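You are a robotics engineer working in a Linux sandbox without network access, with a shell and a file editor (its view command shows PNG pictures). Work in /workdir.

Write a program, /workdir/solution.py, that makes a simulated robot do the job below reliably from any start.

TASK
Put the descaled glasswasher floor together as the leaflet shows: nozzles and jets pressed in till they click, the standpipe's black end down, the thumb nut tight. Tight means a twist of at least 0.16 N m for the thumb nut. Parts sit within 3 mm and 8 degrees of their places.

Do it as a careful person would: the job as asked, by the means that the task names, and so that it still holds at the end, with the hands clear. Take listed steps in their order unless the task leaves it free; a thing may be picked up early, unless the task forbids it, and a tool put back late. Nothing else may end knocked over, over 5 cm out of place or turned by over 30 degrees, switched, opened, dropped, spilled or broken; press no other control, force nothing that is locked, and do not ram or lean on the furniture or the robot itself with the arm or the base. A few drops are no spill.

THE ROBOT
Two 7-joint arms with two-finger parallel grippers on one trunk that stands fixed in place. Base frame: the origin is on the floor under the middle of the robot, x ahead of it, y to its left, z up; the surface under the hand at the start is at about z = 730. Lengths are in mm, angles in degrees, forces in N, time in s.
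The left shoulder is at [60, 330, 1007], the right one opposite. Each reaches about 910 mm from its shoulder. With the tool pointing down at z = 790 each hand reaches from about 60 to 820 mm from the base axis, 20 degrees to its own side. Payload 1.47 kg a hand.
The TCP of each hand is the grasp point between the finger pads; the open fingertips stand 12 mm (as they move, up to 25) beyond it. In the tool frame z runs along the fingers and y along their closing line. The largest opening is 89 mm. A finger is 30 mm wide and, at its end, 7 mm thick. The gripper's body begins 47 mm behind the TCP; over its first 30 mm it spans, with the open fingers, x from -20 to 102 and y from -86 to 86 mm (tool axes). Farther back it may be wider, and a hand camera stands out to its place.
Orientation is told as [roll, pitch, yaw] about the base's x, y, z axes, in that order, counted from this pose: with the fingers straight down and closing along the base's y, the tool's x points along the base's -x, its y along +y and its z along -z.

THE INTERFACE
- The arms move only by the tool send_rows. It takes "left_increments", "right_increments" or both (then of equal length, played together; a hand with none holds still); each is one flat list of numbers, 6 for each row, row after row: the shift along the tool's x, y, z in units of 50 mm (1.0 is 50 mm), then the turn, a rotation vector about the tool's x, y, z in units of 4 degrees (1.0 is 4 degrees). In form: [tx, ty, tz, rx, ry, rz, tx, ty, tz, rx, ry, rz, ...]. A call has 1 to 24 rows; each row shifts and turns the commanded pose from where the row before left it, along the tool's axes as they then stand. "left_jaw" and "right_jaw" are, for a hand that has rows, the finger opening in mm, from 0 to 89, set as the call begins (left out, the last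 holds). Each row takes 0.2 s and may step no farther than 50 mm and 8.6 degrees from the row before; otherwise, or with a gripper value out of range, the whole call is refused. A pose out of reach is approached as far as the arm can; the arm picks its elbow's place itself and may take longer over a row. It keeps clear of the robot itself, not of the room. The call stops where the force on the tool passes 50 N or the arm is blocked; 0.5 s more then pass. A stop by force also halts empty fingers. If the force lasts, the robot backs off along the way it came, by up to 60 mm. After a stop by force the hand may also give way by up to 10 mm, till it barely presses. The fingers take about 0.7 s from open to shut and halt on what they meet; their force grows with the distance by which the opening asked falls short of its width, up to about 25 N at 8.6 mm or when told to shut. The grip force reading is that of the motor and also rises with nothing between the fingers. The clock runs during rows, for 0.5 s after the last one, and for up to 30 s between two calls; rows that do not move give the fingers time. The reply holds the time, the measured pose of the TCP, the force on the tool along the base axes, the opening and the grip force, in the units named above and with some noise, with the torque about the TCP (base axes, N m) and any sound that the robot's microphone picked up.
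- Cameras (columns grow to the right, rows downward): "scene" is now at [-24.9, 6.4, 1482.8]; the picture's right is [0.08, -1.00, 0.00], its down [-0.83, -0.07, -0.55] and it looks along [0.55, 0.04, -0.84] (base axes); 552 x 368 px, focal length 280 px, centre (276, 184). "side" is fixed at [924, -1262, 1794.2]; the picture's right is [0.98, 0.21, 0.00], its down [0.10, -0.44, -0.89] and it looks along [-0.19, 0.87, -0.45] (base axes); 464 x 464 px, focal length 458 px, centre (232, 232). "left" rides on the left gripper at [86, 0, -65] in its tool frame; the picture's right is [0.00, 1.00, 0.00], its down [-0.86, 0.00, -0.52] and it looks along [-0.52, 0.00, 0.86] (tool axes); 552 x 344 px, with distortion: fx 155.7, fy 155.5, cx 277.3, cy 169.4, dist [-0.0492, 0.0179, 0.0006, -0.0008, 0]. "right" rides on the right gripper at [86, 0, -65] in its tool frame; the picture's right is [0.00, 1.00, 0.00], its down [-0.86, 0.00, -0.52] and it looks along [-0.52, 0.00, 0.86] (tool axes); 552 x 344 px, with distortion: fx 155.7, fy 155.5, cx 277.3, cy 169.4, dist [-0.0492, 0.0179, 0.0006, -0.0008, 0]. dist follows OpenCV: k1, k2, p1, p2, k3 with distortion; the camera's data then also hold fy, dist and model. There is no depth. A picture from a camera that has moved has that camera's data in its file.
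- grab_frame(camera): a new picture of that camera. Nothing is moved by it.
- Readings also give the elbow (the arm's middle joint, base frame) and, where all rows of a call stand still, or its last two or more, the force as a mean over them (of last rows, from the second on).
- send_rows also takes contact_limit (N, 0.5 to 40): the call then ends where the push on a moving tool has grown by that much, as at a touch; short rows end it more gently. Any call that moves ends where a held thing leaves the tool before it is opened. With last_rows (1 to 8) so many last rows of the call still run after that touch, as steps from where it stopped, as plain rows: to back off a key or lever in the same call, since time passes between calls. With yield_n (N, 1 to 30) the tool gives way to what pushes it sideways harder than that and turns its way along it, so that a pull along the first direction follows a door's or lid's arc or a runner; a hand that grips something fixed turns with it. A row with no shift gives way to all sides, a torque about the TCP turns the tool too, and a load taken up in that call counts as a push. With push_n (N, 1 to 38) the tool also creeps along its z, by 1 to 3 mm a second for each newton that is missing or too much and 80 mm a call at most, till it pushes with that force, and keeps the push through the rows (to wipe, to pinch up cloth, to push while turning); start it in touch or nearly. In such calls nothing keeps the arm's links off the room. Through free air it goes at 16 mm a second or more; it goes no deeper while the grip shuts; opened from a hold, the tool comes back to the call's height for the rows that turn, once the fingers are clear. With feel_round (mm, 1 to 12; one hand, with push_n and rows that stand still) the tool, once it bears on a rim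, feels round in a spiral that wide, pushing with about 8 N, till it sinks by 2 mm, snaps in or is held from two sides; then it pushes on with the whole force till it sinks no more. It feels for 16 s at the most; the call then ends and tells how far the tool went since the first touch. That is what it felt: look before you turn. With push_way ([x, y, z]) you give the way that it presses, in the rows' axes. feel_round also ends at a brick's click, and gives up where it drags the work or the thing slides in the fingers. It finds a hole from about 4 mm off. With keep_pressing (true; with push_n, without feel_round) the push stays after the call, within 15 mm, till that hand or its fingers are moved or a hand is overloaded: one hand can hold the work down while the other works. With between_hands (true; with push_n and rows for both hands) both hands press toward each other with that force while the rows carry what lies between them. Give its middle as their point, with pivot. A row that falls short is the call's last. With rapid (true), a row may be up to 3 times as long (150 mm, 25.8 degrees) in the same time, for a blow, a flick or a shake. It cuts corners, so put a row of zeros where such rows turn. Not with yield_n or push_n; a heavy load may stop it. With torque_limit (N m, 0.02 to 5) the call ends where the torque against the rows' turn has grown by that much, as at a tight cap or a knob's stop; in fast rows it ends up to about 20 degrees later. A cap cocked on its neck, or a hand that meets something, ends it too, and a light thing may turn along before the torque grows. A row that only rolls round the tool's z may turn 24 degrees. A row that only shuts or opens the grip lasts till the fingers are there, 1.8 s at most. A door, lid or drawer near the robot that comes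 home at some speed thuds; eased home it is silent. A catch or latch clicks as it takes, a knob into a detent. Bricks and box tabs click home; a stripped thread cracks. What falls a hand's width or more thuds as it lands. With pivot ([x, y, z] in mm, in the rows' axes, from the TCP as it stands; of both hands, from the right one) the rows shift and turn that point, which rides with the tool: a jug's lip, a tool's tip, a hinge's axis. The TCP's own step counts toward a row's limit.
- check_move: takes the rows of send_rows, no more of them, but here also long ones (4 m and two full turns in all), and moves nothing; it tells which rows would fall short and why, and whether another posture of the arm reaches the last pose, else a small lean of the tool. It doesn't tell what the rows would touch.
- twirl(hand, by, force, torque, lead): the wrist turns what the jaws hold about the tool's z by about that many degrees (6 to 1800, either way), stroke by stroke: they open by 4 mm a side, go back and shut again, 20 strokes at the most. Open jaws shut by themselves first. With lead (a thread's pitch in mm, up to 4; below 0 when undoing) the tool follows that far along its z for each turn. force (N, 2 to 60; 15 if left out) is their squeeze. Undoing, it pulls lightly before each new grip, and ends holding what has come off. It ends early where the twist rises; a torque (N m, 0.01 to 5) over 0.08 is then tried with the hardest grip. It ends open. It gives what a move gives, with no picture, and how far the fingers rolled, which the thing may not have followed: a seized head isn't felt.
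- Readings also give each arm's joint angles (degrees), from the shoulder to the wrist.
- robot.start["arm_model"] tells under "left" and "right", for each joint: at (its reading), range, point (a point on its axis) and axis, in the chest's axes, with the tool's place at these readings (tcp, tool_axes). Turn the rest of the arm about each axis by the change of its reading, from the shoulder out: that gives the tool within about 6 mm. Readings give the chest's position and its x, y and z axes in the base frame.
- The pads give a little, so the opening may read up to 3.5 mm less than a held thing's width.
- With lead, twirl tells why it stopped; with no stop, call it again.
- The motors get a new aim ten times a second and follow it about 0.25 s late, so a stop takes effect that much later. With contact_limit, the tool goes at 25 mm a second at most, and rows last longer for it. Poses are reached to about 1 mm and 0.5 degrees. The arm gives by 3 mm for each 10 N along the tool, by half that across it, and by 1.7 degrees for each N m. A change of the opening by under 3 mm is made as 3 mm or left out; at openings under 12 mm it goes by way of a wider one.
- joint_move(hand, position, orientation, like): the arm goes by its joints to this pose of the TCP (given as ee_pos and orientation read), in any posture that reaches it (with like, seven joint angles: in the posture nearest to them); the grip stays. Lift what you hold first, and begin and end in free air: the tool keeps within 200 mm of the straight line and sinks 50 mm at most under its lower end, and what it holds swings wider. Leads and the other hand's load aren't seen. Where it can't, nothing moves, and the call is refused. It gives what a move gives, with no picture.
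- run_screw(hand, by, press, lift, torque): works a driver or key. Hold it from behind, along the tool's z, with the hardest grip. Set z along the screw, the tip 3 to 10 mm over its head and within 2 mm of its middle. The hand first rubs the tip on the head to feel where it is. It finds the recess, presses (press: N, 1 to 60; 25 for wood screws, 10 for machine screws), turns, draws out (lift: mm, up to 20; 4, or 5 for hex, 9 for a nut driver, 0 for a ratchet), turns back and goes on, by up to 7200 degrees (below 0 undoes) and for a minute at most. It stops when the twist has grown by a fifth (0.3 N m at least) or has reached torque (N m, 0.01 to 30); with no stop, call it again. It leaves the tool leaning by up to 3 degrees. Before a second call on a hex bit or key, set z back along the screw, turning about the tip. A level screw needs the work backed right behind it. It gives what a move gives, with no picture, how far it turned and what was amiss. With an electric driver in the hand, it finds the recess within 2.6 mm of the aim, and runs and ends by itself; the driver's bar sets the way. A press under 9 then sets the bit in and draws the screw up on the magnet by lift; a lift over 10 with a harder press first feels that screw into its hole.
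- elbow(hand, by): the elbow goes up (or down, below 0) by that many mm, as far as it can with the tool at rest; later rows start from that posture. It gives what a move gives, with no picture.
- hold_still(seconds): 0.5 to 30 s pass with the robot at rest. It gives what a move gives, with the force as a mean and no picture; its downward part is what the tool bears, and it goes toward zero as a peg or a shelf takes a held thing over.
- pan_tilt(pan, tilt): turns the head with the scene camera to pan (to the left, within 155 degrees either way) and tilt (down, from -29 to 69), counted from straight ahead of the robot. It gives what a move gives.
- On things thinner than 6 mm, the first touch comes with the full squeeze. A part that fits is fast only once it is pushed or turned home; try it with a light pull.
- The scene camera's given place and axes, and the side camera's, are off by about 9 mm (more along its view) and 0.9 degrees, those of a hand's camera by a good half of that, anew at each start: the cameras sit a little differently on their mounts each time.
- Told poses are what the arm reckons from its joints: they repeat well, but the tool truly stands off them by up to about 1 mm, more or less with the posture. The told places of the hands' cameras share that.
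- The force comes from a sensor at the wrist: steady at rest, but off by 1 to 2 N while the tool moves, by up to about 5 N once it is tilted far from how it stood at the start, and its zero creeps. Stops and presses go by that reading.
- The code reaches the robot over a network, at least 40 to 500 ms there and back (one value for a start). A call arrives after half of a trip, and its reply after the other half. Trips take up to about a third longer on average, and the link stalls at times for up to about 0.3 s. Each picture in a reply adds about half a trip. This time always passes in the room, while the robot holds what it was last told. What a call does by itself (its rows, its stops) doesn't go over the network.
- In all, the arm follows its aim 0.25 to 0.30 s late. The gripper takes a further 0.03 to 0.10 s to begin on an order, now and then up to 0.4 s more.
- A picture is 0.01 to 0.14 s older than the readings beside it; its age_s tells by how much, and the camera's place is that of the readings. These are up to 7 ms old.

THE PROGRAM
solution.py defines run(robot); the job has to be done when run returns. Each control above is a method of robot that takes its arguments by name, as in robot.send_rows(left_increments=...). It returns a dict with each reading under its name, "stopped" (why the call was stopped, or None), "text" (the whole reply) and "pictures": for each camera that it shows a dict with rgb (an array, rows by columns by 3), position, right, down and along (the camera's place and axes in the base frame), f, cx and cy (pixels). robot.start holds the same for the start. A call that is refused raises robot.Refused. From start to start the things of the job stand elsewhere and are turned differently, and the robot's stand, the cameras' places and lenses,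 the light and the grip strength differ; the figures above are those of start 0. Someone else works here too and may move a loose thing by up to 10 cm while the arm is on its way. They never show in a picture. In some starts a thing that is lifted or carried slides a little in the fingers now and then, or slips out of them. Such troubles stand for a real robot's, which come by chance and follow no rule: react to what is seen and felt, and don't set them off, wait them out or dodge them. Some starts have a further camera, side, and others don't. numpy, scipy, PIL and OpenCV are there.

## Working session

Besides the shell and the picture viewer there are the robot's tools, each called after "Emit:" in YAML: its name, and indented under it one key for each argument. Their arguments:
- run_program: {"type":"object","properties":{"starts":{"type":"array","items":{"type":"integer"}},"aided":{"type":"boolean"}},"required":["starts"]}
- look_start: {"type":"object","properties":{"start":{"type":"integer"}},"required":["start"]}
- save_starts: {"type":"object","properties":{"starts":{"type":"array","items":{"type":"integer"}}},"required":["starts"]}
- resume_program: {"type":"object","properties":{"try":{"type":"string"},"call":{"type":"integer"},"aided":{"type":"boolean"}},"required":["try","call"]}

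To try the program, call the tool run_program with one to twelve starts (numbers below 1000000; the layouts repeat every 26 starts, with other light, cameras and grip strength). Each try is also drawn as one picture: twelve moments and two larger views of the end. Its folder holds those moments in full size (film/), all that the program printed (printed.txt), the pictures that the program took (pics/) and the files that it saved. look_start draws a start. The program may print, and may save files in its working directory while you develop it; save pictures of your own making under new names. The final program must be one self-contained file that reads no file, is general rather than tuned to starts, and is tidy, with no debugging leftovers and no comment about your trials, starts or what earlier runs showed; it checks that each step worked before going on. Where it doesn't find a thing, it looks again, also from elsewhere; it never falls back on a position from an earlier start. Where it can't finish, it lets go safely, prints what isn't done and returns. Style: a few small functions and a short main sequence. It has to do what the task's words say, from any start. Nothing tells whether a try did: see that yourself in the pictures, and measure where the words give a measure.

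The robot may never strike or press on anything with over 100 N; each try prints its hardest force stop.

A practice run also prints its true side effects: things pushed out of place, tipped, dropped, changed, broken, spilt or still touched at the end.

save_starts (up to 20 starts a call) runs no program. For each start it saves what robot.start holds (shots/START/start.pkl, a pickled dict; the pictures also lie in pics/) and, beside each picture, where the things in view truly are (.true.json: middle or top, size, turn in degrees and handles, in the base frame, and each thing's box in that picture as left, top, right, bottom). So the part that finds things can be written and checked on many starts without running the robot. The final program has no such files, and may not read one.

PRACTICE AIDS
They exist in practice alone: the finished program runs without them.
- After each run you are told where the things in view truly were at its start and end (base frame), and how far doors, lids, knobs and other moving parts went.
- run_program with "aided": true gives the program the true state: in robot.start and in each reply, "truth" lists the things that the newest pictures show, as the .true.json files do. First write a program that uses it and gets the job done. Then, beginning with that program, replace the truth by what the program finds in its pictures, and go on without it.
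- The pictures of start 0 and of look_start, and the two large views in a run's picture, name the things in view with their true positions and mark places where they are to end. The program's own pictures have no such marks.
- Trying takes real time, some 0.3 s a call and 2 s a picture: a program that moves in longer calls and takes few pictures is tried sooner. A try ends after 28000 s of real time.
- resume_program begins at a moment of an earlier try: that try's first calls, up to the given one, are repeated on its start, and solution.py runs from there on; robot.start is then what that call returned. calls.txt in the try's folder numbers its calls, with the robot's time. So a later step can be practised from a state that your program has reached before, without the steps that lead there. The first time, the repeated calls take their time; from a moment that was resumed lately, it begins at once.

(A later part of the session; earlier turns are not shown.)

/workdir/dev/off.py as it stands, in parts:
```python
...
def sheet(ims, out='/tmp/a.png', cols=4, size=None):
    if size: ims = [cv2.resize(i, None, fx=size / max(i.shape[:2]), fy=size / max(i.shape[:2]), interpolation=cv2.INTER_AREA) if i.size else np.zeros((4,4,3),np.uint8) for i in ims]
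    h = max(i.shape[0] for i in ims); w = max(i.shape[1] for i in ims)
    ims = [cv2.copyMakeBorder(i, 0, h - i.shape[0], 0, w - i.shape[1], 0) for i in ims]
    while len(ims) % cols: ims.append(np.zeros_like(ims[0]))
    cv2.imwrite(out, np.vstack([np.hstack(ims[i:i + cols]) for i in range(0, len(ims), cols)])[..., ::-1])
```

```bash
cd /workdir/dev; ls -la . src; cat src/a_core.py
```

```text
.:
total 108
drwxr-xr-x 3 agent agent 4096 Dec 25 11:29 .
drwxr-xr-x 7 agent agent 4096 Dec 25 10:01 ..
-rw-r--r-- 1 agent agent 3326 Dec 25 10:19 base.py
-rw-r--r-- 1 agent agent 1570 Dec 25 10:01 ex1.py
-rw-r--r-- 1 agent agent 1747 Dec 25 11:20 ex10.py
-rw-r--r-- 1 agent agent 1870 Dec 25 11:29 ex11.py
-rw-r--r-- 1 agent agent 2141 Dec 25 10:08 ex2.py
-rw-r--r-- 1 agent agent 2062 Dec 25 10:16 ex3.py
-rw-r--r-- 1 agent agent 1755 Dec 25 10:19 ex4.py
-rw-r--r-- 1 agent agent 1070 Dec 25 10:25 ex5.py
-rw-r--r-- 1 agent agent  662 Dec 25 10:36 ex6.py
-rw-r--r-- 1 agent agent 1875 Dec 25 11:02 ex7.py
-rw-r--r-- 1 agent agent  929 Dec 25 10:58 ex8.py
-rw-r--r-- 1 agent agent 2025 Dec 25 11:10 ex9.py
-rw-r--r-- 1 agent agent 2487 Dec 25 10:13 fit.py
-rw-r--r-- 1 agent agent 2035 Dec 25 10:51 off.py
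drwxr-xr-x 2 agent agent 4096 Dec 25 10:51 src
-rw-r--r-- 1 agent agent 1425 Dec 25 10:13 t1.py
-rw-r--r-- 1 agent agent 2256 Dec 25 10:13 t2.py
-rw-r--r-- 1 agent agent 1476 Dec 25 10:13 t3.py
-rw-r--r-- 1 agent agent 1306 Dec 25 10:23 t4.py
-rw-r--r-- 1 agent agent 1009 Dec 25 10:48 t5.py
-rw-r--r-- 1 agent agent  827 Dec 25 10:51 t6.py
-rw-r--r-- 1 agent agent  675 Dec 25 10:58 t7.py
-rw-r--r-- 1 agent agent 1068 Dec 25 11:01 t8.py
-rw-r--r-- 1 agent agent 1573 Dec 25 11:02 t9.py
-rw-r--r-- 1 agent agent 1474 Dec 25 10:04 vt.py

src:
total 28
drwxr-xr-x 2 agent agent  4096 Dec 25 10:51 .
drwxr-xr-x 3 agent agent  4096 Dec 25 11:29 ..
-rw-r--r-- 1 agent agent 10175 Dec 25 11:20 a_core.py
-rw-r--r-- 1 agent agent  3189 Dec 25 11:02 b_exp.py
-rw-r--r-- 1 agent agent   853 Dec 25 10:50 z_debug.py
import cv2
import numpy as np
from scipy.optimize import least_squares
from scipy.spatial.transform import Rotation

TABLE, PLATE, SPINDLE = 730.0, 765.0, 868.0
UP = np.array([0.0, 0.0, 1.0])
norm = np.linalg.norm


class Trouble(Exception):
    """A step that did not work."""


# ---------------------------------------------------------------- geometry

def wrap(angle):
    return (angle + 180) % 360 - 180


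def way(heading):
    return np.array([np.cos(np.radians(heading)), np.sin(np.radians(heading)), 0.0])


def heading_of(v):
    return np.degrees(np.arctan2(v[1], v[0]))


def turned(vector):
    return Rotation.from_rotvec(vector, degrees=True).as_matrix()


def tool_axes(heading, lean=0.0):
    """Tool pointing down with its camera toward the heading, then leaning its tip that way."""
    return turned(heading * UP) @ np.diag([1.0, -1.0, -1.0]) @ turned([0, lean, 0])


def tool_angles(axes):
    heading = heading_of(axes[:, 1]) + 90
    return heading, np.degrees(np.arctan2(axes[:, 2] @ way(heading), -axes[2, 2]))


def fingertip(opening):
    """How far the fingertips stand beyond the TCP."""
    return np.sqrt(55 ** 2 - (opening / 2 - 9) ** 2) - 30.15


def circle(centre, radius, n=24, u=(1, 0, 0), v=(0, 1, 0)):
    """A curve is an array of rows [point, tangent]."""
    a = np.arange(n)[:, None] * 2 * np.pi / n
    out, along = np.cos(a) * u + np.sin(a) * v, np.cos(a) * v - np.sin(a) * u
    return np.stack([centre + radius * out, along], 1)


def segment(a, b, n):
    a, b = np.array(a, float), np.array(b, float)
    t = (np.arange(n)[:, None] + 0.5) / n
    return np.stack([a + t * (b - a), 0 * t + (b - a) / norm(b - a)], 1)


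def rectangle(x, y, z, step=10):
    corners = np.array([[-x, -y, z], [x, -y, z], [x, y, z], [-x, y, z], [-x, -y, z]])
    return np.vstack([segment(a, b, int(norm(b - a) / step) + 1) for a, b in zip(corners, corners[1:])])


def placed(curve, origin, heading):
    curve = curve @ turned(heading * UP).T
    curve[:, 0] += origin
    return curve


# ---------------------------------------------------------------- pictures

class View:
    """A picture of a hand's camera, with the gripper masked out."""

    def __init__(self, picture, hand, opening):
        self.hand = hand
        self.rgb = cv2.GaussianBlur(picture['rgb'].astype(np.float32), (0, 0), 0.6)
        self.focal = np.array([picture['f'], picture.get('fy', picture['f'])])
        self.middle = np.array([picture['cx'], picture['cy']])
        self.dist = picture.get('dist', np.zeros(5))
        self.told = np.array(picture['position'], float)
        self.told_axes = np.column_stack([picture[k] for k in ('right', 'down', 'along')])
        self.axes = self.told_axes @ hand.mount_axes.T
        self.tcp = self.told - self.axes @ hand.mount
        self.free = np.ones(self.rgb.shape[:2], np.float32)
        self.free[-45:] = 0
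        for side in (1, -1):
            for low, high, thick in ((0, 19, 7), (19, 40, 12), (40, 70, 45)):
                self.hide(self.tcp + np.array([[x, side * (opening / 2 + y), fingertip(opening) - z]
                                               for x in (-15, 15) for y in (0, thick) for z in (low, high)]) @ self.axes.T)

    def hide(self, points, margin=2):
        hull = cv2.convexHull(np.round(self.pixel(points)).astype(np.int32))
        cv2.fillConvexPoly(self.free, hull, 0)
        cv2.polylines(self.free, [hull], True, 0, 2 * margin)

    def camera(self):
        """The camera's place and axes, corrected for the way it sits on its mount."""
        return self.told + self.told_axes @ self.hand.eye[:3], self.told_axes @ turned(self.hand.eye[3:])

    def pixel(self, points):
        place, axes = self.camera()
        d = (points - place) @ axes
        depth = np.maximum(d[..., 2], 0.35 * norm(d, axis=-1))
        x, y = d[..., 0] / depth, d[..., 1] / depth
        k1, k2, p1, p2, k3 = self.dist
        r2 = x * x + y * y
        gain = 1 + r2 * (k1 + r2 * (k2 + r2 * k3)) + 2 * (p1 * y + p2 * x)
        return np.stack([x * gain + p2 * r2, y * gain + p1 * r2], -1) * self.focal + self.middle

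    def read(self, image, pixels):
        pixels = pixels.astype(np.float32)
        values = cv2.remap(image, pixels.reshape(-1, pixels.shape[-2], 2), None, cv2.INTER_LINEAR)
        return values.reshape(pixels.shape[:-1] + image.shape[2:])

    def normals(self, curve):
        pixels = self.pixel(curve[:, 0])
        along = self.pixel(curve[:, 0] + 0.1 * curve[:, 1]) - pixels
        along /= norm(along, axis=1, keepdims=True) + 1e-9
        return pixels, along[:, ::-1] * [1, -1]

    def edges(self, curve, reach, tint=None):
        """For each point of a curve: the nearest strong edge across it, its normal and its weight."""
        pixels, normals = self.normals(curve)
        steps = np.arange(-reach - 0.75, reach + 0.8, 0.25)
        across = pixels[:, None] + steps[:, None] * normals[:, None]
        aside = normals[:, None, ::-1] * [0.7, -0.7]
        colours = sum(self.read(self.rgb, across + k * aside) for k in (-1, 0, 1)) / 3
        change, steps = colours[:, 4:] - colours[:, :-4], steps[2:-2]
        slope = norm(change, axis=2) if tint is None else abs(change @ tint)
        a, b, c = slope[:, :-2], slope[:, 1:-1], slope[:, 2:]
        peaks = b * ((b >= a) & (b > c)) * np.exp(-0.5 * (steps[1:-1] / reach) ** 2)
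        best = np.arange(len(curve)), peaks.argmax(1)
        shift = steps[1:-1][best[1]] + 0.125 * np.clip((a - c)[best] / np.minimum((a - 2 * b + c)[best], -1e-6), -1, 1)
        seen = self.read(self.free, across).min(1) > 0.99
        return pixels + shift[:, None] * normals, normals, np.where(seen, np.clip((peaks[best] - 2) / 12, 0, 1), np.nan)


def fit(views, model, start, slack, reaches=(3, 2, 1.5), tint=None):
    """Fits model(values) -> curve per view to the edges seen. Gives the values and the share of the curve found."""
    start = np.array(start, float)
    values = start
    for reach in reaches:
        shapes = [model(view, values) for view in views]
        found = [view.edges(shape(values), reach, tint) for view, shape in zip(views, shapes)]
        weights = np.concatenate([weight for _, _, weight in found])

        def misses(x):
            return np.concatenate([np.sum((view.pixel(shape(x)[:, 0]) - pixels) * normals, 1)
                                   for view, shape, (pixels, normals, _) in zip(views, shapes, found)])

        step = least_squares(lambda d: np.r_[np.nan_to_num(weights) * misses(values + d), 0.3 * (values + d - start) / slack],
                             0 * values, loss='cauchy', f_scale=0.2 * reach, max_nfev=12).x
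        values = values + step
    seen = ~np.isnan(weights)
    return values, np.sum((weights * (abs(misses(values)) < 0.7))[seen]) / max(seen.sum(), 0.3 * len(seen))


# ---------------------------------------------------------------- the hands

class Hand:
    """One arm. It keeps track of the commanded pose, on which all rows build."""

    def __init__(self, robot, side):
        self.robot, self.side = robot, side
        self.shoulder = np.array([60, 330 if side == 'left' else -330, 1007.0])
        self.eye = np.zeros(6)
        self.take(robot.hold_still(seconds=1))
        self.settle()
        picture = robot.grab_frame(camera=side)['pictures'][side]
        self.mount = self.seen_axes.T @ (picture['position'] - self.seen)
        self.mount_axes = self.seen_axes.T @ np.column_stack([picture[k] for k in ('right', 'down', 'along')])

    def take(self, reply):
        self.reply = reply
        self.seen = np.array(reply[self.side + '_ee_pos'], float)
        angles = Rotation.from_euler('xyz', reply[self.side + '_orientation'], degrees=True)
        self.seen_axes = angles.as_matrix() @ np.diag([-1.0, 1.0, -1.0])
        self.force = np.array(reply[self.side + '_contact_force'], float)
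        self.opening = reply[self.side + '_opening']

    def settle(self):
        self.at, self.axes, self.count = self.seen, self.seen_axes, 1

    def look(self):
        return View(self.robot.grab_frame(camera=self.side)['pictures'][self.side], self, self.opening)

    def follow(self, poses, jaw=None, **options):
        """Plays a list of (place, axes) as rows. Gives False if the arm was stopped on the way."""
        if jaw is not None:
            options[self.side + '_jaw'] = float(np.clip(jaw, 0, 89))
        for first in range(0, len(poses), 24):
            rows, before = [], self.at
            for at, axes in poses[first:first + 24]:
                rows += [*self.axes.T @ (at - self.at) / 50, *Rotation.from_matrix(self.axes.T @ axes).as_rotvec(degrees=True) / 4]
                self.at, self.axes = np.array(at, float), axes
            self.take(self.robot.send_rows(**{self.side + '_increments': [float(x) for x in rows]}, **options))
            trace(self, options)
            if self.reply['stopped'] or 'push_n' in options or 'out of reach' in self.reply['text']:
                self.settle()
                return False
            if norm(self.force) < 1.5:
                self.count = min(self.count + 1, 8)
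                self.at = self.at + (self.seen - self.at) / self.count
                self.axes = self.axes @ turned(Rotation.from_matrix(self.axes.T @ self.seen_axes).as_rotvec(degrees=True) / self.count)
        return True

    def path(self, at, axes, step=45):
        """A straight way, turning so that the camera never passes between the hand and the shoulder."""
        ends = []
        for place, (heading, lean) in ((self.at, tool_angles(self.axes)), (at, tool_angles(axes))):
            azimuth = heading_of(place - self.shoulder)
            ends.append(np.r_[place, azimuth + wrap(heading - azimuth), lean])
        change = ends[1] - ends[0]
        n = int(max(norm(change[:3]) / step, norm(change[3:]) / 7)) + 1
        return [(q[:3], tool_axes(*q[3:])) for q in np.linspace(*ends, n + 1)[1:]]

    def go(self, at, axes=None, step=45, **options):
        return self.follow(self.path(np.array(at, float), self.axes if axes is None else axes, step), **options)

    def jaw(self, opening):
        self.follow([(self.at, self.axes)] * 2, jaw=opening)
```

```bash
cd /workdir/dev; cat src/b_exp.py src/z_debug.py; echo ------; cat ex7.py; echo -----; cat ex11.py; echo ----; cat off.py
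```

```text
NOZZLE = [(0, 3.3), (1.2, 4.4), (8, 4.4), (8, 9), (17, 9), (20, 5.4)]
JET = [(0, 2.5), (1.2, 3.5), (8, 3.5), (8, 7), (17, 7), (20, 4.2)]
WASH = dict(half=15, bar=14, hub=22, height=18, holes=(60, 115), bore=4.45, z=800)
RINSE = dict(half=10, bar=13, hub=17, height=17, holes=(55, 112), bore=3.6, z=832)


def silhouette(profile, origin, axis, eye):
    """The outline of a turned part as seen from a point."""
    z, r = np.array(profile, float).T
    u = np.cross(axis, eye - origin)
    u /= norm(u)
    v = np.cross(axis, u)
    curves = [circle(origin + h * axis, radius, int(10 + 1.5 * radius), u, v) for h, radius in profile]
    distance = -(eye - origin) @ v
    for (a, ra), (b, rb) in zip(profile, profile[1:]):
        if b - a > 3 and ra == rb and distance > ra:
            for side in (1, -1):
                out = ra * (side * np.sqrt(1 - (ra / distance) ** 2) * u - ra / distance * v)
                curves.append(segment(origin + a * axis + out, origin + b * axis + out, int((b - a) / 3)))
    curve = np.vstack(curves)
    rays = eye - curve[:, 0]
    rays /= norm(rays, axis=1, keepdims=True)
    probes = curve[:, None, 0] + np.array([-30, -15, -8, -4, -2, -0.7, 0.7, 2, 4, 8, 15, 30])[:, None] * rays[:, None] - origin
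    along = probes @ axis
    inside = norm(probes - along[..., None] * axis, axis=2) < np.interp(along, z, r, 0, 0) - 0.1
    return curve[~inside.any(1)]


def arm_curves(arm, eye):
    """An arm's edges in its own frame, as far as they show from a point."""
    low = rectangle(135, arm['half'], 0)
    low = low[np.sum((eye - low[:, 0]) * np.cross(low[:, 1], UP), 1) > 20]
    bar = np.vstack([rectangle(135, arm['half'], arm['bar']), low])
    holes = [circle([s * x, 0, arm['bar']], arm['bore'], 14) for x in arm['holes'] for s in (1, -1)]
    return np.vstack([bar[abs(bar[:, 0, 0]) > arm['hub'] + 4], circle([0, 0, arm['height']], arm['hub'], 30), *holes])


def contrast(view, curve):
    pixels, normals = view.normals(curve)
    seen = view.read(view.free, pixels) > 0.99
    change = norm(view.read(view.rgb, pixels + normals) - view.read(view.rgb, pixels - normals), axis=1)
    return np.sum(np.minimum(change, 30)[seen]) / max(seen.sum(), 0.3 * len(seen)) / 30


def fit_arm(view, arm, x, y, heading, z, slack=(1, 1, 5), reaches=(2, 1.5)):
    def model(view, v):
        curve = arm_curves(arm, turned(-v[2] * UP) @ (view.told - [v[0], v[1], z]))
        return lambda v: placed(curve, [v[0], v[1], z], v[2])
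    shape = model(view, [x, y, heading])
    heading = max(heading + np.arange(-30, 30, 0.6), key=lambda a: contrast(view, shape([x, y, a])))
    return fit([view], model, [x, y, heading], np.array(slack), reaches)


def fit_held(view, profile, origin, reaches=(3, 1.5, 1.5)):
    """origin in the tool frame; the part points up the tool."""
    def model(view, v):
        o = view.tcp + view.axes @ (origin + [v[0], 0, 0])
        curve = silhouette(profile, o, -view.axes[:, 2], view.camera()[0])
        c = o - 11 * view.axes[:, 2]
        return lambda w: curve + [view.axes @ [w[0] - v[0], 0, 0], [0, 0, 0]] + (curve - c) * [[w[1] / 10], [0]]
    return fit([view], model, [0, -0.3], np.array([5, 0.5]), reaches)


# ---------------------------------------------------------------- debugging
np.set_printoptions(precision=2, suppress=True, linewidth=200)
def trace(h, options=None):
    rep = h.reply
    extra = [l[:150] for l in rep['text'].split('\n') if not l.startswith(('left_', 'right_', 'chest', 'head', 'clock')) and 'joints allow' not in l]
    hd, ln = tool_angles(h.seen_axes)
    print('  .', h.side[0], rep['clock'], h.seen, 'h%.1f l%.1f' % (wrap(hd), ln), 'F', h.force, 'w', h.opening, 'J', [int(j) for j in rep[h.side + '_joint angles']], 'ez', int(rep[h.side + '_elbow'][2]), {k[-9:]: v for k, v in (options or {}).items()} or '', extra or '')
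def truth(h, only=''):
    for t in h.robot.grab_frame(camera=h.side).get('truth', []):
        if any(o in t['name'] for o in only.split(',')): print('    T', t['name'], t['centre'], t['yaw'], t['tilt'])
------
def pick(h, x, y, ztip, w, R):
    p = np.array([x, y, ztip + fingertip(w)])
    h.go([x, y, 930], R, jaw=w + 20); h.go(p); h.jaw(0); d = h.look().tcp[2] - TABLE; h.go([x, y, 930]); return d
def aim(L, arm, r, profile, d, st):
    top = arm['z'] + arm['bar']
    v = L.look()
    o = np.array([0, 0, d]); off, q = fit_held(v, profile, o); o[0] = off[0]
    v.hide(silhouette(profile, v.tcp + v.axes @ o, -v.axes[:, 2], v.told)[:, 0])
    a, qa = fit_arm(v, arm, 464.35, 49.3, st['ang'], arm['z']); st['ang'] = a[2]
    hole = np.array([a[0], a[1], top]) + r * way(a[2])
    print('AIM', off, round(q, 2), a, round(qa, 2), hole)
    return hole - v.axes @ o
def run(robot):
    L = Hand(robot, 'left'); L.eye = np.array([0.28, -1.22, 1.94, -0.38, -0.03, -0.27])
    Rm = tool_axes(0)
    st = dict(ang=90)
    for r, xy, offs in ((60, (439.4, 532.3), ((0, 0), (1, 0), (0, -1), (0, 0))), (115, (596.5, 523.5), ((0, 0), (-1, 0), (0, 1), (0, 0)))):
        d = pick(L, *xy, 740, 18, Rm)
        p = np.array([464.35, 49.3, 814 + d]) + r * way(st['ang'])
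        L.go([p[0], p[1], 930])
        for i, off in enumerate(offs):
            L.go(p + 15 * UP)
            aim(L, WASH, r, NOZZLE, d, st); robot.hold_still(seconds=2)
            p = aim(L, WASH, r, NOZZLE, d, st)
            t = p + [off[0], off[1], 0]
            L.go(t + 1.5 * UP, step=5); a = L.seen - p
            L.go(t - 18 * UP, step=0.8, contact_limit=5)
            print('PROBE', r, off, a, L.seen - p, L.force, 'snap' in L.reply['text']); truth(L, 'wash')
            if i < 3: L.go([L.at[0], L.at[1], p[2] + 2], step=2)
        for k in range(16):
            L.go(L.at - UP)
            print('PRESS', L.seen - p, L.force, 'snap' in L.reply['text'])
            if L.force[2] > 24: break
        truth(L, 'wash')
        L.go(L.at + 6 * UP, step=2); L.jaw(28); L.go([p[0], p[1], 930]); truth(L, 'wash')
-----
def pick(h, x, y, ztip, w, R):
    p = np.array([x, y, ztip + fingertip(w)])
    h.go([x, y, 930], R, jaw=w + 20); h.go(p); h.jaw(0); d = h.look().tcp[2] - TABLE; h.go([x, y, 930]); return d
def aim(L, arm, r, profile, d, st):
    top = arm['z'] + arm['bar']
    v = L.look()
    o = np.array([0, 0, d]); off, q = fit_held(v, profile, o); o[0] = off[0]
    v.hide(silhouette(profile, v.tcp + v.axes @ o, -v.axes[:, 2], v.told)[:, 0])
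    a, qa = fit_arm(v, arm, 464.35, 49.3, st['ang'], arm['z']); st['ang'] = a[2]
    hole = np.array([a[0], a[1], top]) + r * way(a[2])
    print('AIM', off, round(q, 2), a, round(qa, 2), hole)
    return hole - v.axes @ o
def run(robot):
    L = Hand(robot, 'left'); L.eye = np.array([0.28, -1.22, 1.94, -0.38, -0.03, -0.27])
    Rm = tool_axes(0)
    st = dict(ang=90)
    d = pick(L, 439.4, 532.3, 740, 18, Rm)
    for r, depth, n in ((115, 9.5, 16),):
        p = np.array([464.35, 49.3, 814 + d]) + r * way(st['ang'])
        L.go([p[0], p[1], 930])
        for i in range(n):
            L.go(p + 15 * UP, tool_axes(st['ang'] - 90))
            p = aim(L, WASH, r, NOZZLE, d, st); u = way(st['ang']); B = np.array([way(st['ang'] - 90), u, UP])
            side = (-2.7, 3.5)[i % 2]
            q = p + side * u
            L.go(q + 1.5 * UP, step=8)
            for k in range(3):
                e = L.seen - q; e[2] = 0
                if norm(e) < 0.6: break
                L.go(q + 4 * UP); L.go(q + 1.5 * UP)
            a = L.seen - p
            L.go(q - depth * UP, step=2.5); b = L.seen - p; fb = L.force
            L.go(p - depth * UP + (0.8 - 0.5 * np.sign(side)) * u, step=0.8)
            print('PROBE', r, side, B @ a, B @ b, fb, B @ (L.seen - p), L.force, 'snap' in L.reply['text'], round(st['ang'], 1)); truth(L, 'wash arm')
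            L.go([L.at[0], L.at[1], p[2] + 2], step=4)
        L.go([p[0], p[1], 930])
----
import sys, json, glob, pickle, types, numpy as np, cv2
def module(files):
    m = types.ModuleType('sol'); exec(compile(''.join(open('/workdir/dev/src/' + f).read() for f in files), 'sol', 'exec'), m.__dict__); return m
def loadpic(path):
    c = json.load(open(path.replace('.png', '.json')))
    c = {k: (np.array(v) if isinstance(v, list) else v) for k, v in c.items()}
    c['rgb'] = cv2.imread(path)[..., ::-1].copy(); return c
class FakeRobot:
    def __init__(s, start=0): s.start = pickle.load(open(f'/workdir/shots/{start % 26}/start.pkl', 'rb'))
    def hold_still(s, **k): return s.start
    def grab_frame(s, **k): return s.start
def fakehand(S, side, eye=None):
    h = S.Hand(FakeRobot(), side); h.mount = np.array([86.4, 0, -64.2]); h.mount_axes = np.array([[0, -.8564, -.5163], [1, 0, 0], [0, -.5163, .8564]])
    if eye is not None: h.eye = np.array(eye, float)
    return h
def draw(view, curves, s=4, box=None, pad=14):
    im = cv2.resize(np.clip(view.rgb * (0.6 + 0.4 * view.free[..., None]), 0, 255).astype(np.uint8), None, fx=s, fy=s, interpolation=cv2.INTER_CUBIC)
    uv = view.pixel(np.vstack(curves)[:, 0])
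    for u, v in (uv + 0.5) * s - 0.5:
        if abs(u) < 5000 and abs(v) < 5000: cv2.circle(im, (int(round(u)), int(round(v))), 1, (255, 255, 0), -1)
    if box == 'auto': box = np.r_[np.maximum(uv.min(0) - pad, 0), uv.max(0) + pad].astype(int)
    if box is not None: im = im[box[1] * s:box[3] * s, box[0] * s:box[2] * s]
    return im
def sheet(ims, out='/tmp/a.png', cols=4, size=None):
    if size: ims = [cv2.resize(i, None, fx=size / max(i.shape[:2]), fy=size / max(i.shape[:2]), interpolation=cv2.INTER_AREA) if i.size else np.zeros((4,4,3),np.uint8) for i in ims]
    h = max(i.shape[0] for i in ims); w = max(i.shape[1] for i in ims)
    ims = [cv2.copyMakeBorder(i, 0, h - i.shape[0], 0, w - i.shape[1], 0) for i in ims]
    while len(ims) % cols: ims.append(np.zeros_like(ims[0]))
    cv2.imwrite(out, np.vstack([np.hstack(ims[i:i + cols]) for i in range(0, len(ims), cols)])[..., ::-1])
```

View /workdir/start0/pics/000_scene.png

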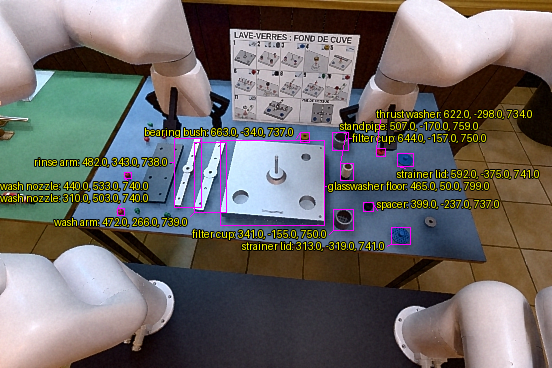

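```bash
cd /workdir; ls runs; ls runs/011_start0/pics | head -50; ls runs/00*/pics | head -120; cat alltruth.txt | head -60
```

```text
003_start11
004_start0
005_start0
006_start0
007_start0
008_start0
009_start0
010_start0
011_start0
012_start0
013_start0
014_start0
015_start0
119_left.json
119_left.png
121_left.json
121_left.png
123_right.json
123_right.png
128_left.json
128_left.png
130_left.json
130_left.png
132_left.json
132_left.png
137_left.json
137_left.png
139_left.json
139_left.png
141_left.json
141_left.png
146_left.json
146_left.png
148_left.json
148_left.png
150_left.json
150_left.png
152_left.json
152_left.png
159_right.json
159_right.png
161_right.json
161_right.png
162_left.json
162_left.png
163_left.json
163_left.png
runs/003_start11/pics:
000_left.json
000_left.png
000_right.json
000_right.png
000_scene.json
000_scene.png
000_side.json
000_side.png

runs/004_start0/pics:
000_left.json
000_left.png
000_right.json
000_right.png
000_scene.json
000_scene.png
000_side.json
000_side.png
005_left.json
005_left.png
007_left.json
007_left.png
010_left.json
010_left.png
012_left.json
012_left.png
014_left.json
014_left.png
017_left.json
017_left.png
022_left.json
022_left.png
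025_left.json
025_left.png
030_left.json
030_left.png
032_left.json
032_left.png
037_left.json
037_left.png
039_left.json
039_left.png
044_left.json
044_left.png
049_left.json
049_left.png
054_left.json
054_left.png
060_right.json
060_right.png
065_right.json
065_right.png
070_right.json
070_right.png
075_right.json
075_right.png
080_right.json
080_right.png
085_right.json
085_right.png
090_right.json
090_right.png
094_right.json
094_right.png
096_right.json
096_right.png
098_right.json
098_right.png

runs/005_start0/pics:
000_left.json
000_left.png
000_right.json
000_right.png
000_scene.json
000_scene.png
000_side.json
000_side.png
003_right.json
003_right.png
006_right.json
006_right.png
008_right.json
008_right.png
011_right.json
011_right.png
013_right.json
013_right.png
016_right.json
016_right.png
018_right.json
018_right.png
021_right.json
021_right.png
026_right.json
026_right.png
031_right.json
031_right.png
036_right.json
036_right.png
041_right.json
041_right.png
046_right.json
046_right.png
049_right.json
049_right.png
053_right.json
053_right.png
056_right.json
056_right.png
060_right.json
060_right.png
091_right.json
091_right.png
096_right.json
096_right.png
101_right.json
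101_right.png
106_right.json
== 0
   bearing bush [663, -34, 737] [32, 32, 15] 78 0 
   filter cup [341, -155, 750] [48, 48, 40] -20 0 
   filter cup [644, -157, 750] [48, 48, 40] -60 0 
   glasswasher floor [465, 50, 799] [300, 280, 138] -90 0 
   rinse arm [482, 343, 738] [270, 34, 17] 1 0 
   rinse jet [314, 362, 737] [14, 14, 20] -102 90 
   spacer [399, -237, 737] [26, 26, 14] 19 0 
   standpipe [507, -170, 759] [30, 30, 58] 11 0 
   strainer lid [313, -319, 741] [52, 52, 23] 163 0 
   strainer lid [592, -375, 741] [52, 52, 23] 153 0 
   thrust washer [622, -298, 734] [29, 29, 8] -62 0 
   wash arm [472, 266, 739] [270, 44, 18] -3 0 
   wash nozzle [310, 503, 740] [18, 18, 20] -26 0 
   wash nozzle [440, 533, 740] [18, 18, 20] 162 0 
   wash nozzle [597, 524, 740] [18, 18, 20] -41 0 
   wash nozzle [619, 470, 740] [18, 18, 20] 173 180 
== 1
   bearing bush [432, -98, 737] [32, 32, 15] -155 0 
   filter cup [512, -177, 750] [48, 48, 40] 142 0 
   filter cup [601, -165, 750] [48, 48, 40] 7 0 
   glasswasher floor [615, 50, 799] [300, 280, 138] -90 0 
   rinse arm [615, 333, 738] [270, 34, 17] 0 0 
   rinse jet [533, 499, 737] [14, 14, 20] 126 90 
   spacer [774, -134, 737] [26, 26, 14] 13 0 
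   standpipe [675, -452, 759] [30, 30, 58] 82 0 
   strainer lid [638, -349, 741] [52, 52, 23] 43 0 
   strainer lid [747, -227, 741] [52, 52, 23] 22 0 
   thrust washer [763, -425, 734] [29, 29, 8] 155 0 
   wash arm [576, 264, 739] [270, 44, 18] -2 0 
   wash nozzle [488, 517, 740] [18, 18, 20] 75 0 
   wash nozzle [744, 542, 740] [18, 18, 20] 85 0 
   wash nozzle [766, 452, 740] [18, 18, 20] 18 0 
   wash nozzle [857, 411, 740] [18, 18, 20] -116 0 
== 2
   bearing bush [667, -214, 737] [32, 32, 15] 113 0 
   filter cup [568, -237, 750] [48, 48, 40] -72 0 
   filter cup [711, -441, 750] [48, 48, 40] -69 0 
   glasswasher floor [658, -9, 799] [300, 280, 138] -88 0 
   rinse arm [578, 268, 738] [270, 34, 17] 2 0 
   rinse jet [464, 361, 737] [14, 14, 20] -98 90 
   spacer [830, -349, 737] [26, 26, 14] 104 0 
   standpipe [559, -314, 759] [30, 30, 58] -46 0 
   strainer lid [461, -260, 741] [52, 52, 23] -17 0 
   strainer lid [594, -459, 741] [52, 52, 23] 148 0 
   thrust washer [736, -327, 734] [29, 29, 8] -2 0 
   wash arm [626, 205, 739] [270, 44, 18] -1 0 
   wash nozzle [593, 494, 740] [18, 18, 20] 118 0 
   wash nozzle [639, 481, 740] [18, 18, 20] 140 0 
   wash nozzle [670, 553, 740] [18, 18, 20] 103 0 
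   wash nozzle [790, 294, 740] [18, 18, 20] 171 0 
== 3
   bearing bush [605, -198, 737] [32, 32, 15] -9 0 
   filter cup [487, -357, 750] [48, 48, 40] 11 0 
   filter cup [494, -257, 750] [48, 48, 40] -118 0 
   glasswasher floor [515, 79, 799] [300, 280, 138] 0 0 
   rinse arm [527, 295, 738] [270, 34, 17] 0 0 
   rinse jet [572, 540, 737] [14, 14, 20] 46 90 
   spacer [429, -166, 737] [26, 26, 14] 108 0 
   standpipe [421, -348, 759] [30, 30, 58] 87 0 
```

```bash
cd /workdir/dev; rm -f /tmp/a.png; python -c "
from off import *
fs=sorted(glob.glob('/workdir/runs/004_start0/pics/*.png'))
ims=[cv2.imread(f)[...,::-1] for f in fs if '000_' not in f]
sheet(ims[:12],cols=3)
"; cat t3.py | head -50; cat fit.py; cat ex2.py
```

```text
from fit import *
import pickle
V=pickle.load(open('/tmp/V.pkl','rb'))
def side(c,p,w=70,h=50,s=7,z0=725):
    d=np.array(p[:2])-c['position'][:2]; d/=np.linalg.norm(d); u=np.array([d[1],-d[0],0])
    im=rect(c,np.array([p[0],p[1],z0+h])-u*w/2,u,[0,0,-1],w,h,s)
    im=np.clip((im/255.)**0.6*255,0,255).astype(np.uint8)
    for z in range(0,h,5):
        cv2.line(im,(0,int((h-z)*s)),(12,int((h-z)*s)),(255,255,0),1); cv2.putText(im,str(z+z0),(14,int((h-z)*s)),0,0.35,(255,255,0))
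    for x in range(-30,31,5): cv2.line(im,(int((w/2+x)*s),0),(int((w/2+x)*s),10),(255,255,0),1)
    el=np.degrees(np.arctan2(c['position'][2]-p[2],np.linalg.norm(np.array(p[:2])-c['position'][:2])))
    cv2.putText(im,c['name']+' el %d'%el,(60,25),0,0.5,(255,255,0))
    return im
def best(p,n=1):
    out=[]
    for c in V:
        d=np.array(p)-c['position']; uv=proj(c,np.array(p,float))
        if d@c['along']>0.5*np.linalg.norm(d) and 20<uv[0]<530 and 20<uv[1]<330 and not (uv[1]>205 and abs(uv[0]-277)>50): out.append((np.linalg.norm(d)*(1+3*abs(d[2])/np.linalg.norm(d))**2,c))
    return [c for _,c in sorted(out,key=lambda t:t[0])[:n]]
ims=[]
for p,z0,h in [((592,-375,740),715,55),((313,-319,740),715,55),((358,-412,740),715,55),((507,-170,750),715,55),((464.4,49.3,780),750,55),((464.4,49.3,850),825,55),((440,533,740),715,55),((310,503,740),715,55)]:
    ims+= [side(c,p,z0=z0,h=h,s=6) for c in best(p,2)]
save('/tmp/a.png',np.vstack([np.hstack(ims[i:i+4]) for i in range(0,16,4)]))
from vt import *
from scipy.optimize import least_squares
from scipy.spatial.transform import Rotation as Rot
from scipy import ndimage as ndi
def corr(c, he):
    A=np.stack([c['right'],c['down'],c['along']],1)
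    B=A@Rot.from_rotvec(he[3:6],degrees=True).as_matrix()
    d=dict(c); d['position']=c['position']+A@he[:3]; d['right'],d['down'],d['along']=B.T
    if len(he)>6: d['f']=c['f']*(1+he[6]/100); d['fy']=c['fy']*(1+he[6]/100)
    return d
def circle(c,r,n=48):
    a=np.arange(n)*2*np.pi/n
    u=np.stack([np.cos(a),np.sin(a),0*a],1)
    return np.array(c)+r*u, np.stack([-np.sin(a),np.cos(a),0*a],1)
def line(a,b,n=40):
    a,b=np.array(a,float),np.array(b,float)
    t=np.linspace(0.03,0.97,n)[:,None]
    return a+t*(b-a), np.tile((b-a)/np.linalg.norm(b-a),(n,1))
def cat(L): return np.vstack([l[0] for l in L]),np.vstack([l[1] for l in L])
def place(m,x,y,yaw):
    R=Rot.from_euler('z',yaw,degrees=True).as_matrix()
    return m[0]@R.T+[x,y,0], m[1]@R.T
def find_edges(c,P,T,rng,thr=4):
    if 'sm' not in c: raise
    uv=proj(c,P); t=proj(c,P+0.5*T)-uv; t/=np.linalg.norm(t,axis=1)[:,None]+1e-9
    n=np.stack([t[:,1],-t[:,0]],1)
    s=np.arange(-rng-1,rng+1.01,0.25)
    prof=0
    for k in (-1,0,1):
        q=(uv[:,None]+s[None,:,None]*n[:,None]+k*t[:,None]).astype(np.float32)
        prof=prof+cv2.remap(c['sm'],q[...,0],q[...,1],cv2.INTER_LINEAR)/3
    g=np.linalg.norm(prof[:,4:]-prof[:,:-4],axis=2); s=s[2:-2]
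    i=np.argmax((g*np.exp(-0.5*(s/rng)**2))[:,1:-1],1)+1; r=np.arange(len(P))
    for _ in range(3):
        i=np.clip(i+(g[r,i+1]>g[r,i])*1-(g[r,i-1]>g[r,i])*1,1,len(s)-2)
    a,b,d=g[r,i-1],g[r,i],g[r,i+1]
    off=s[i]+0.25*np.clip(0.5*(a-d)/np.minimum(a-2*b+d,-1e-6),-1,1)
    dd=P-c['position']
    ok=(b>thr)&(uv[:,0]>8)&(uv[:,0]<544)&(uv[:,1]>8)&(uv[:,1]<336)&(dd@c['along']>0.45*np.linalg.norm(dd,axis=1))
    return uv+off[:,None]*n,n,ok*np.minimum(b/20,1)
def prep(c):
    c['sm']=cv2.GaussianBlur(c['rgb'].astype(np.float32),(0,0),0.7); return c
def floor_model(g):
    a,b,r,c,d,r2,rb,W,D=g
    z=765
    C=[[-W,-D,z],[W,-D,z],[W,D,z],[-W,D,z]]
    return cat([line(C[i],C[(i+1)%4]) for i in range(4)]+[circle([a,b,z],r),circle([-a,b,z],r),circle([c,d,z],r2,32),circle([0,0,z],rb)])
def overlay(c,P,s=3,crop=None):
    im=cv2.resize(c['rgb'],None,fx=s,fy=s,interpolation=cv2.INTER_CUBIC)
    for u,v in (proj(c,P)+0.5)*s-0.5:
        if abs(u)<5000 and abs(v)<5000: cv2.circle(im,(int(round(u)),int(round(v))),1,(255,255,0),-1)
    return im
import pickle
LOG=[]
def snap(h):
    r = h.r.grab_frame(camera=h.side)
    LOG.append(dict(side=h.side, p=h.p.copy(), R=h.R.copy(), pic=r['pictures'][h.side], truth=r.get('truth'), opening=h.rep[h.side+'_opening'], J=h.rep[h.side+'_joint angles']))
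def touch(h, x, y, z0, z1):
    h.go([x, y, 930]); h.go([x, y, z0])
    h.go([x, y, z1], step=3, contact_limit=3)
    print('TOUCH', x, y, h.p, h.rep['text'].split('\n')[0:2], h.rep['stopped'])
    h.go([x, y, 930])
def run(robot):
    L, R = H(robot, 'left'), H(robot, 'right')
    L.go([400, 450, 1000])
    def look(h, tgt, yaw, d, pitch=0):
        Rm = rpy(0, pitch, yaw)
        ax = Rm @ np.array([-0.25, 0, 0.968])
        h.go(np.array(tgt) - d * ax - Rm @ np.array([86, 0, -65.]), Rm)
        snap(h)
    for yaw, d in [(0, 300), (0,230), (-60, 230), (-120, 230), (-180, 230), (-240, 230), (-180, 300), (-90, 300)]:
        look(R, [465, 50, 765], yaw, d)
    print(R.rep['text'])
    R.go([465, 0, 950], rpy(0,0,0))
    for p in [(380, 50, 900), (420, -50, 830), (420, 150, 830), (590, -50, 830)]:
        R.go([p[0], p[1], 930]); R.go(p); snap(R); R.go([p[0], p[1], 930])
    for jaw in (70, 50, 30, 18, 0):
        R.go([560, 130, 830 if jaw<70 else 930], jaw=jaw); R.send([np.zeros(6)]*2); snap(R)
    touch(R, 560, 130, 810, 770)
    touch(R, 465, 50, 905, 880)
    touch(R, 380, -50, 800, 750)
    touch(R, 480, -300, 770, 745)
    R.go([480, -300, 930], jaw=89)
    touch(R, 480, -300, 760, 735)
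    # low views of the right parts
    for p in [(355, -415), (592, -375), (507, -170), (622,-298)]:
        Rm = rpy(0, -20, -90 if p[0]==507 else 0)
        R.go([p[0], p[1], 900], Rm)
        R.go([p[0], p[1], 815 if p[0]==507 else 785], Rm); snap(R)
        R.go([p[0], p[1], 900], Rm)
    R.go([400, -400, 1000], rpy(0,0,0))
    for yaw, d in [(0, 300), (0,230), (60, 230), (120, 230), (180, 230), (240, 230), (180, 300), (90, 300)]:
        look(L, [465, 50, 765], -yaw, d)
    print(L.rep['text'])
    L.go([465, 300, 950], rpy(0,0,0))
    for p in [(480, 300, 830), (580, 300, 830), (530, 430, 830)]:
        L.go(p); snap(L)
    pickle.dump(LOG, open('log.pkl', 'wb'))
```

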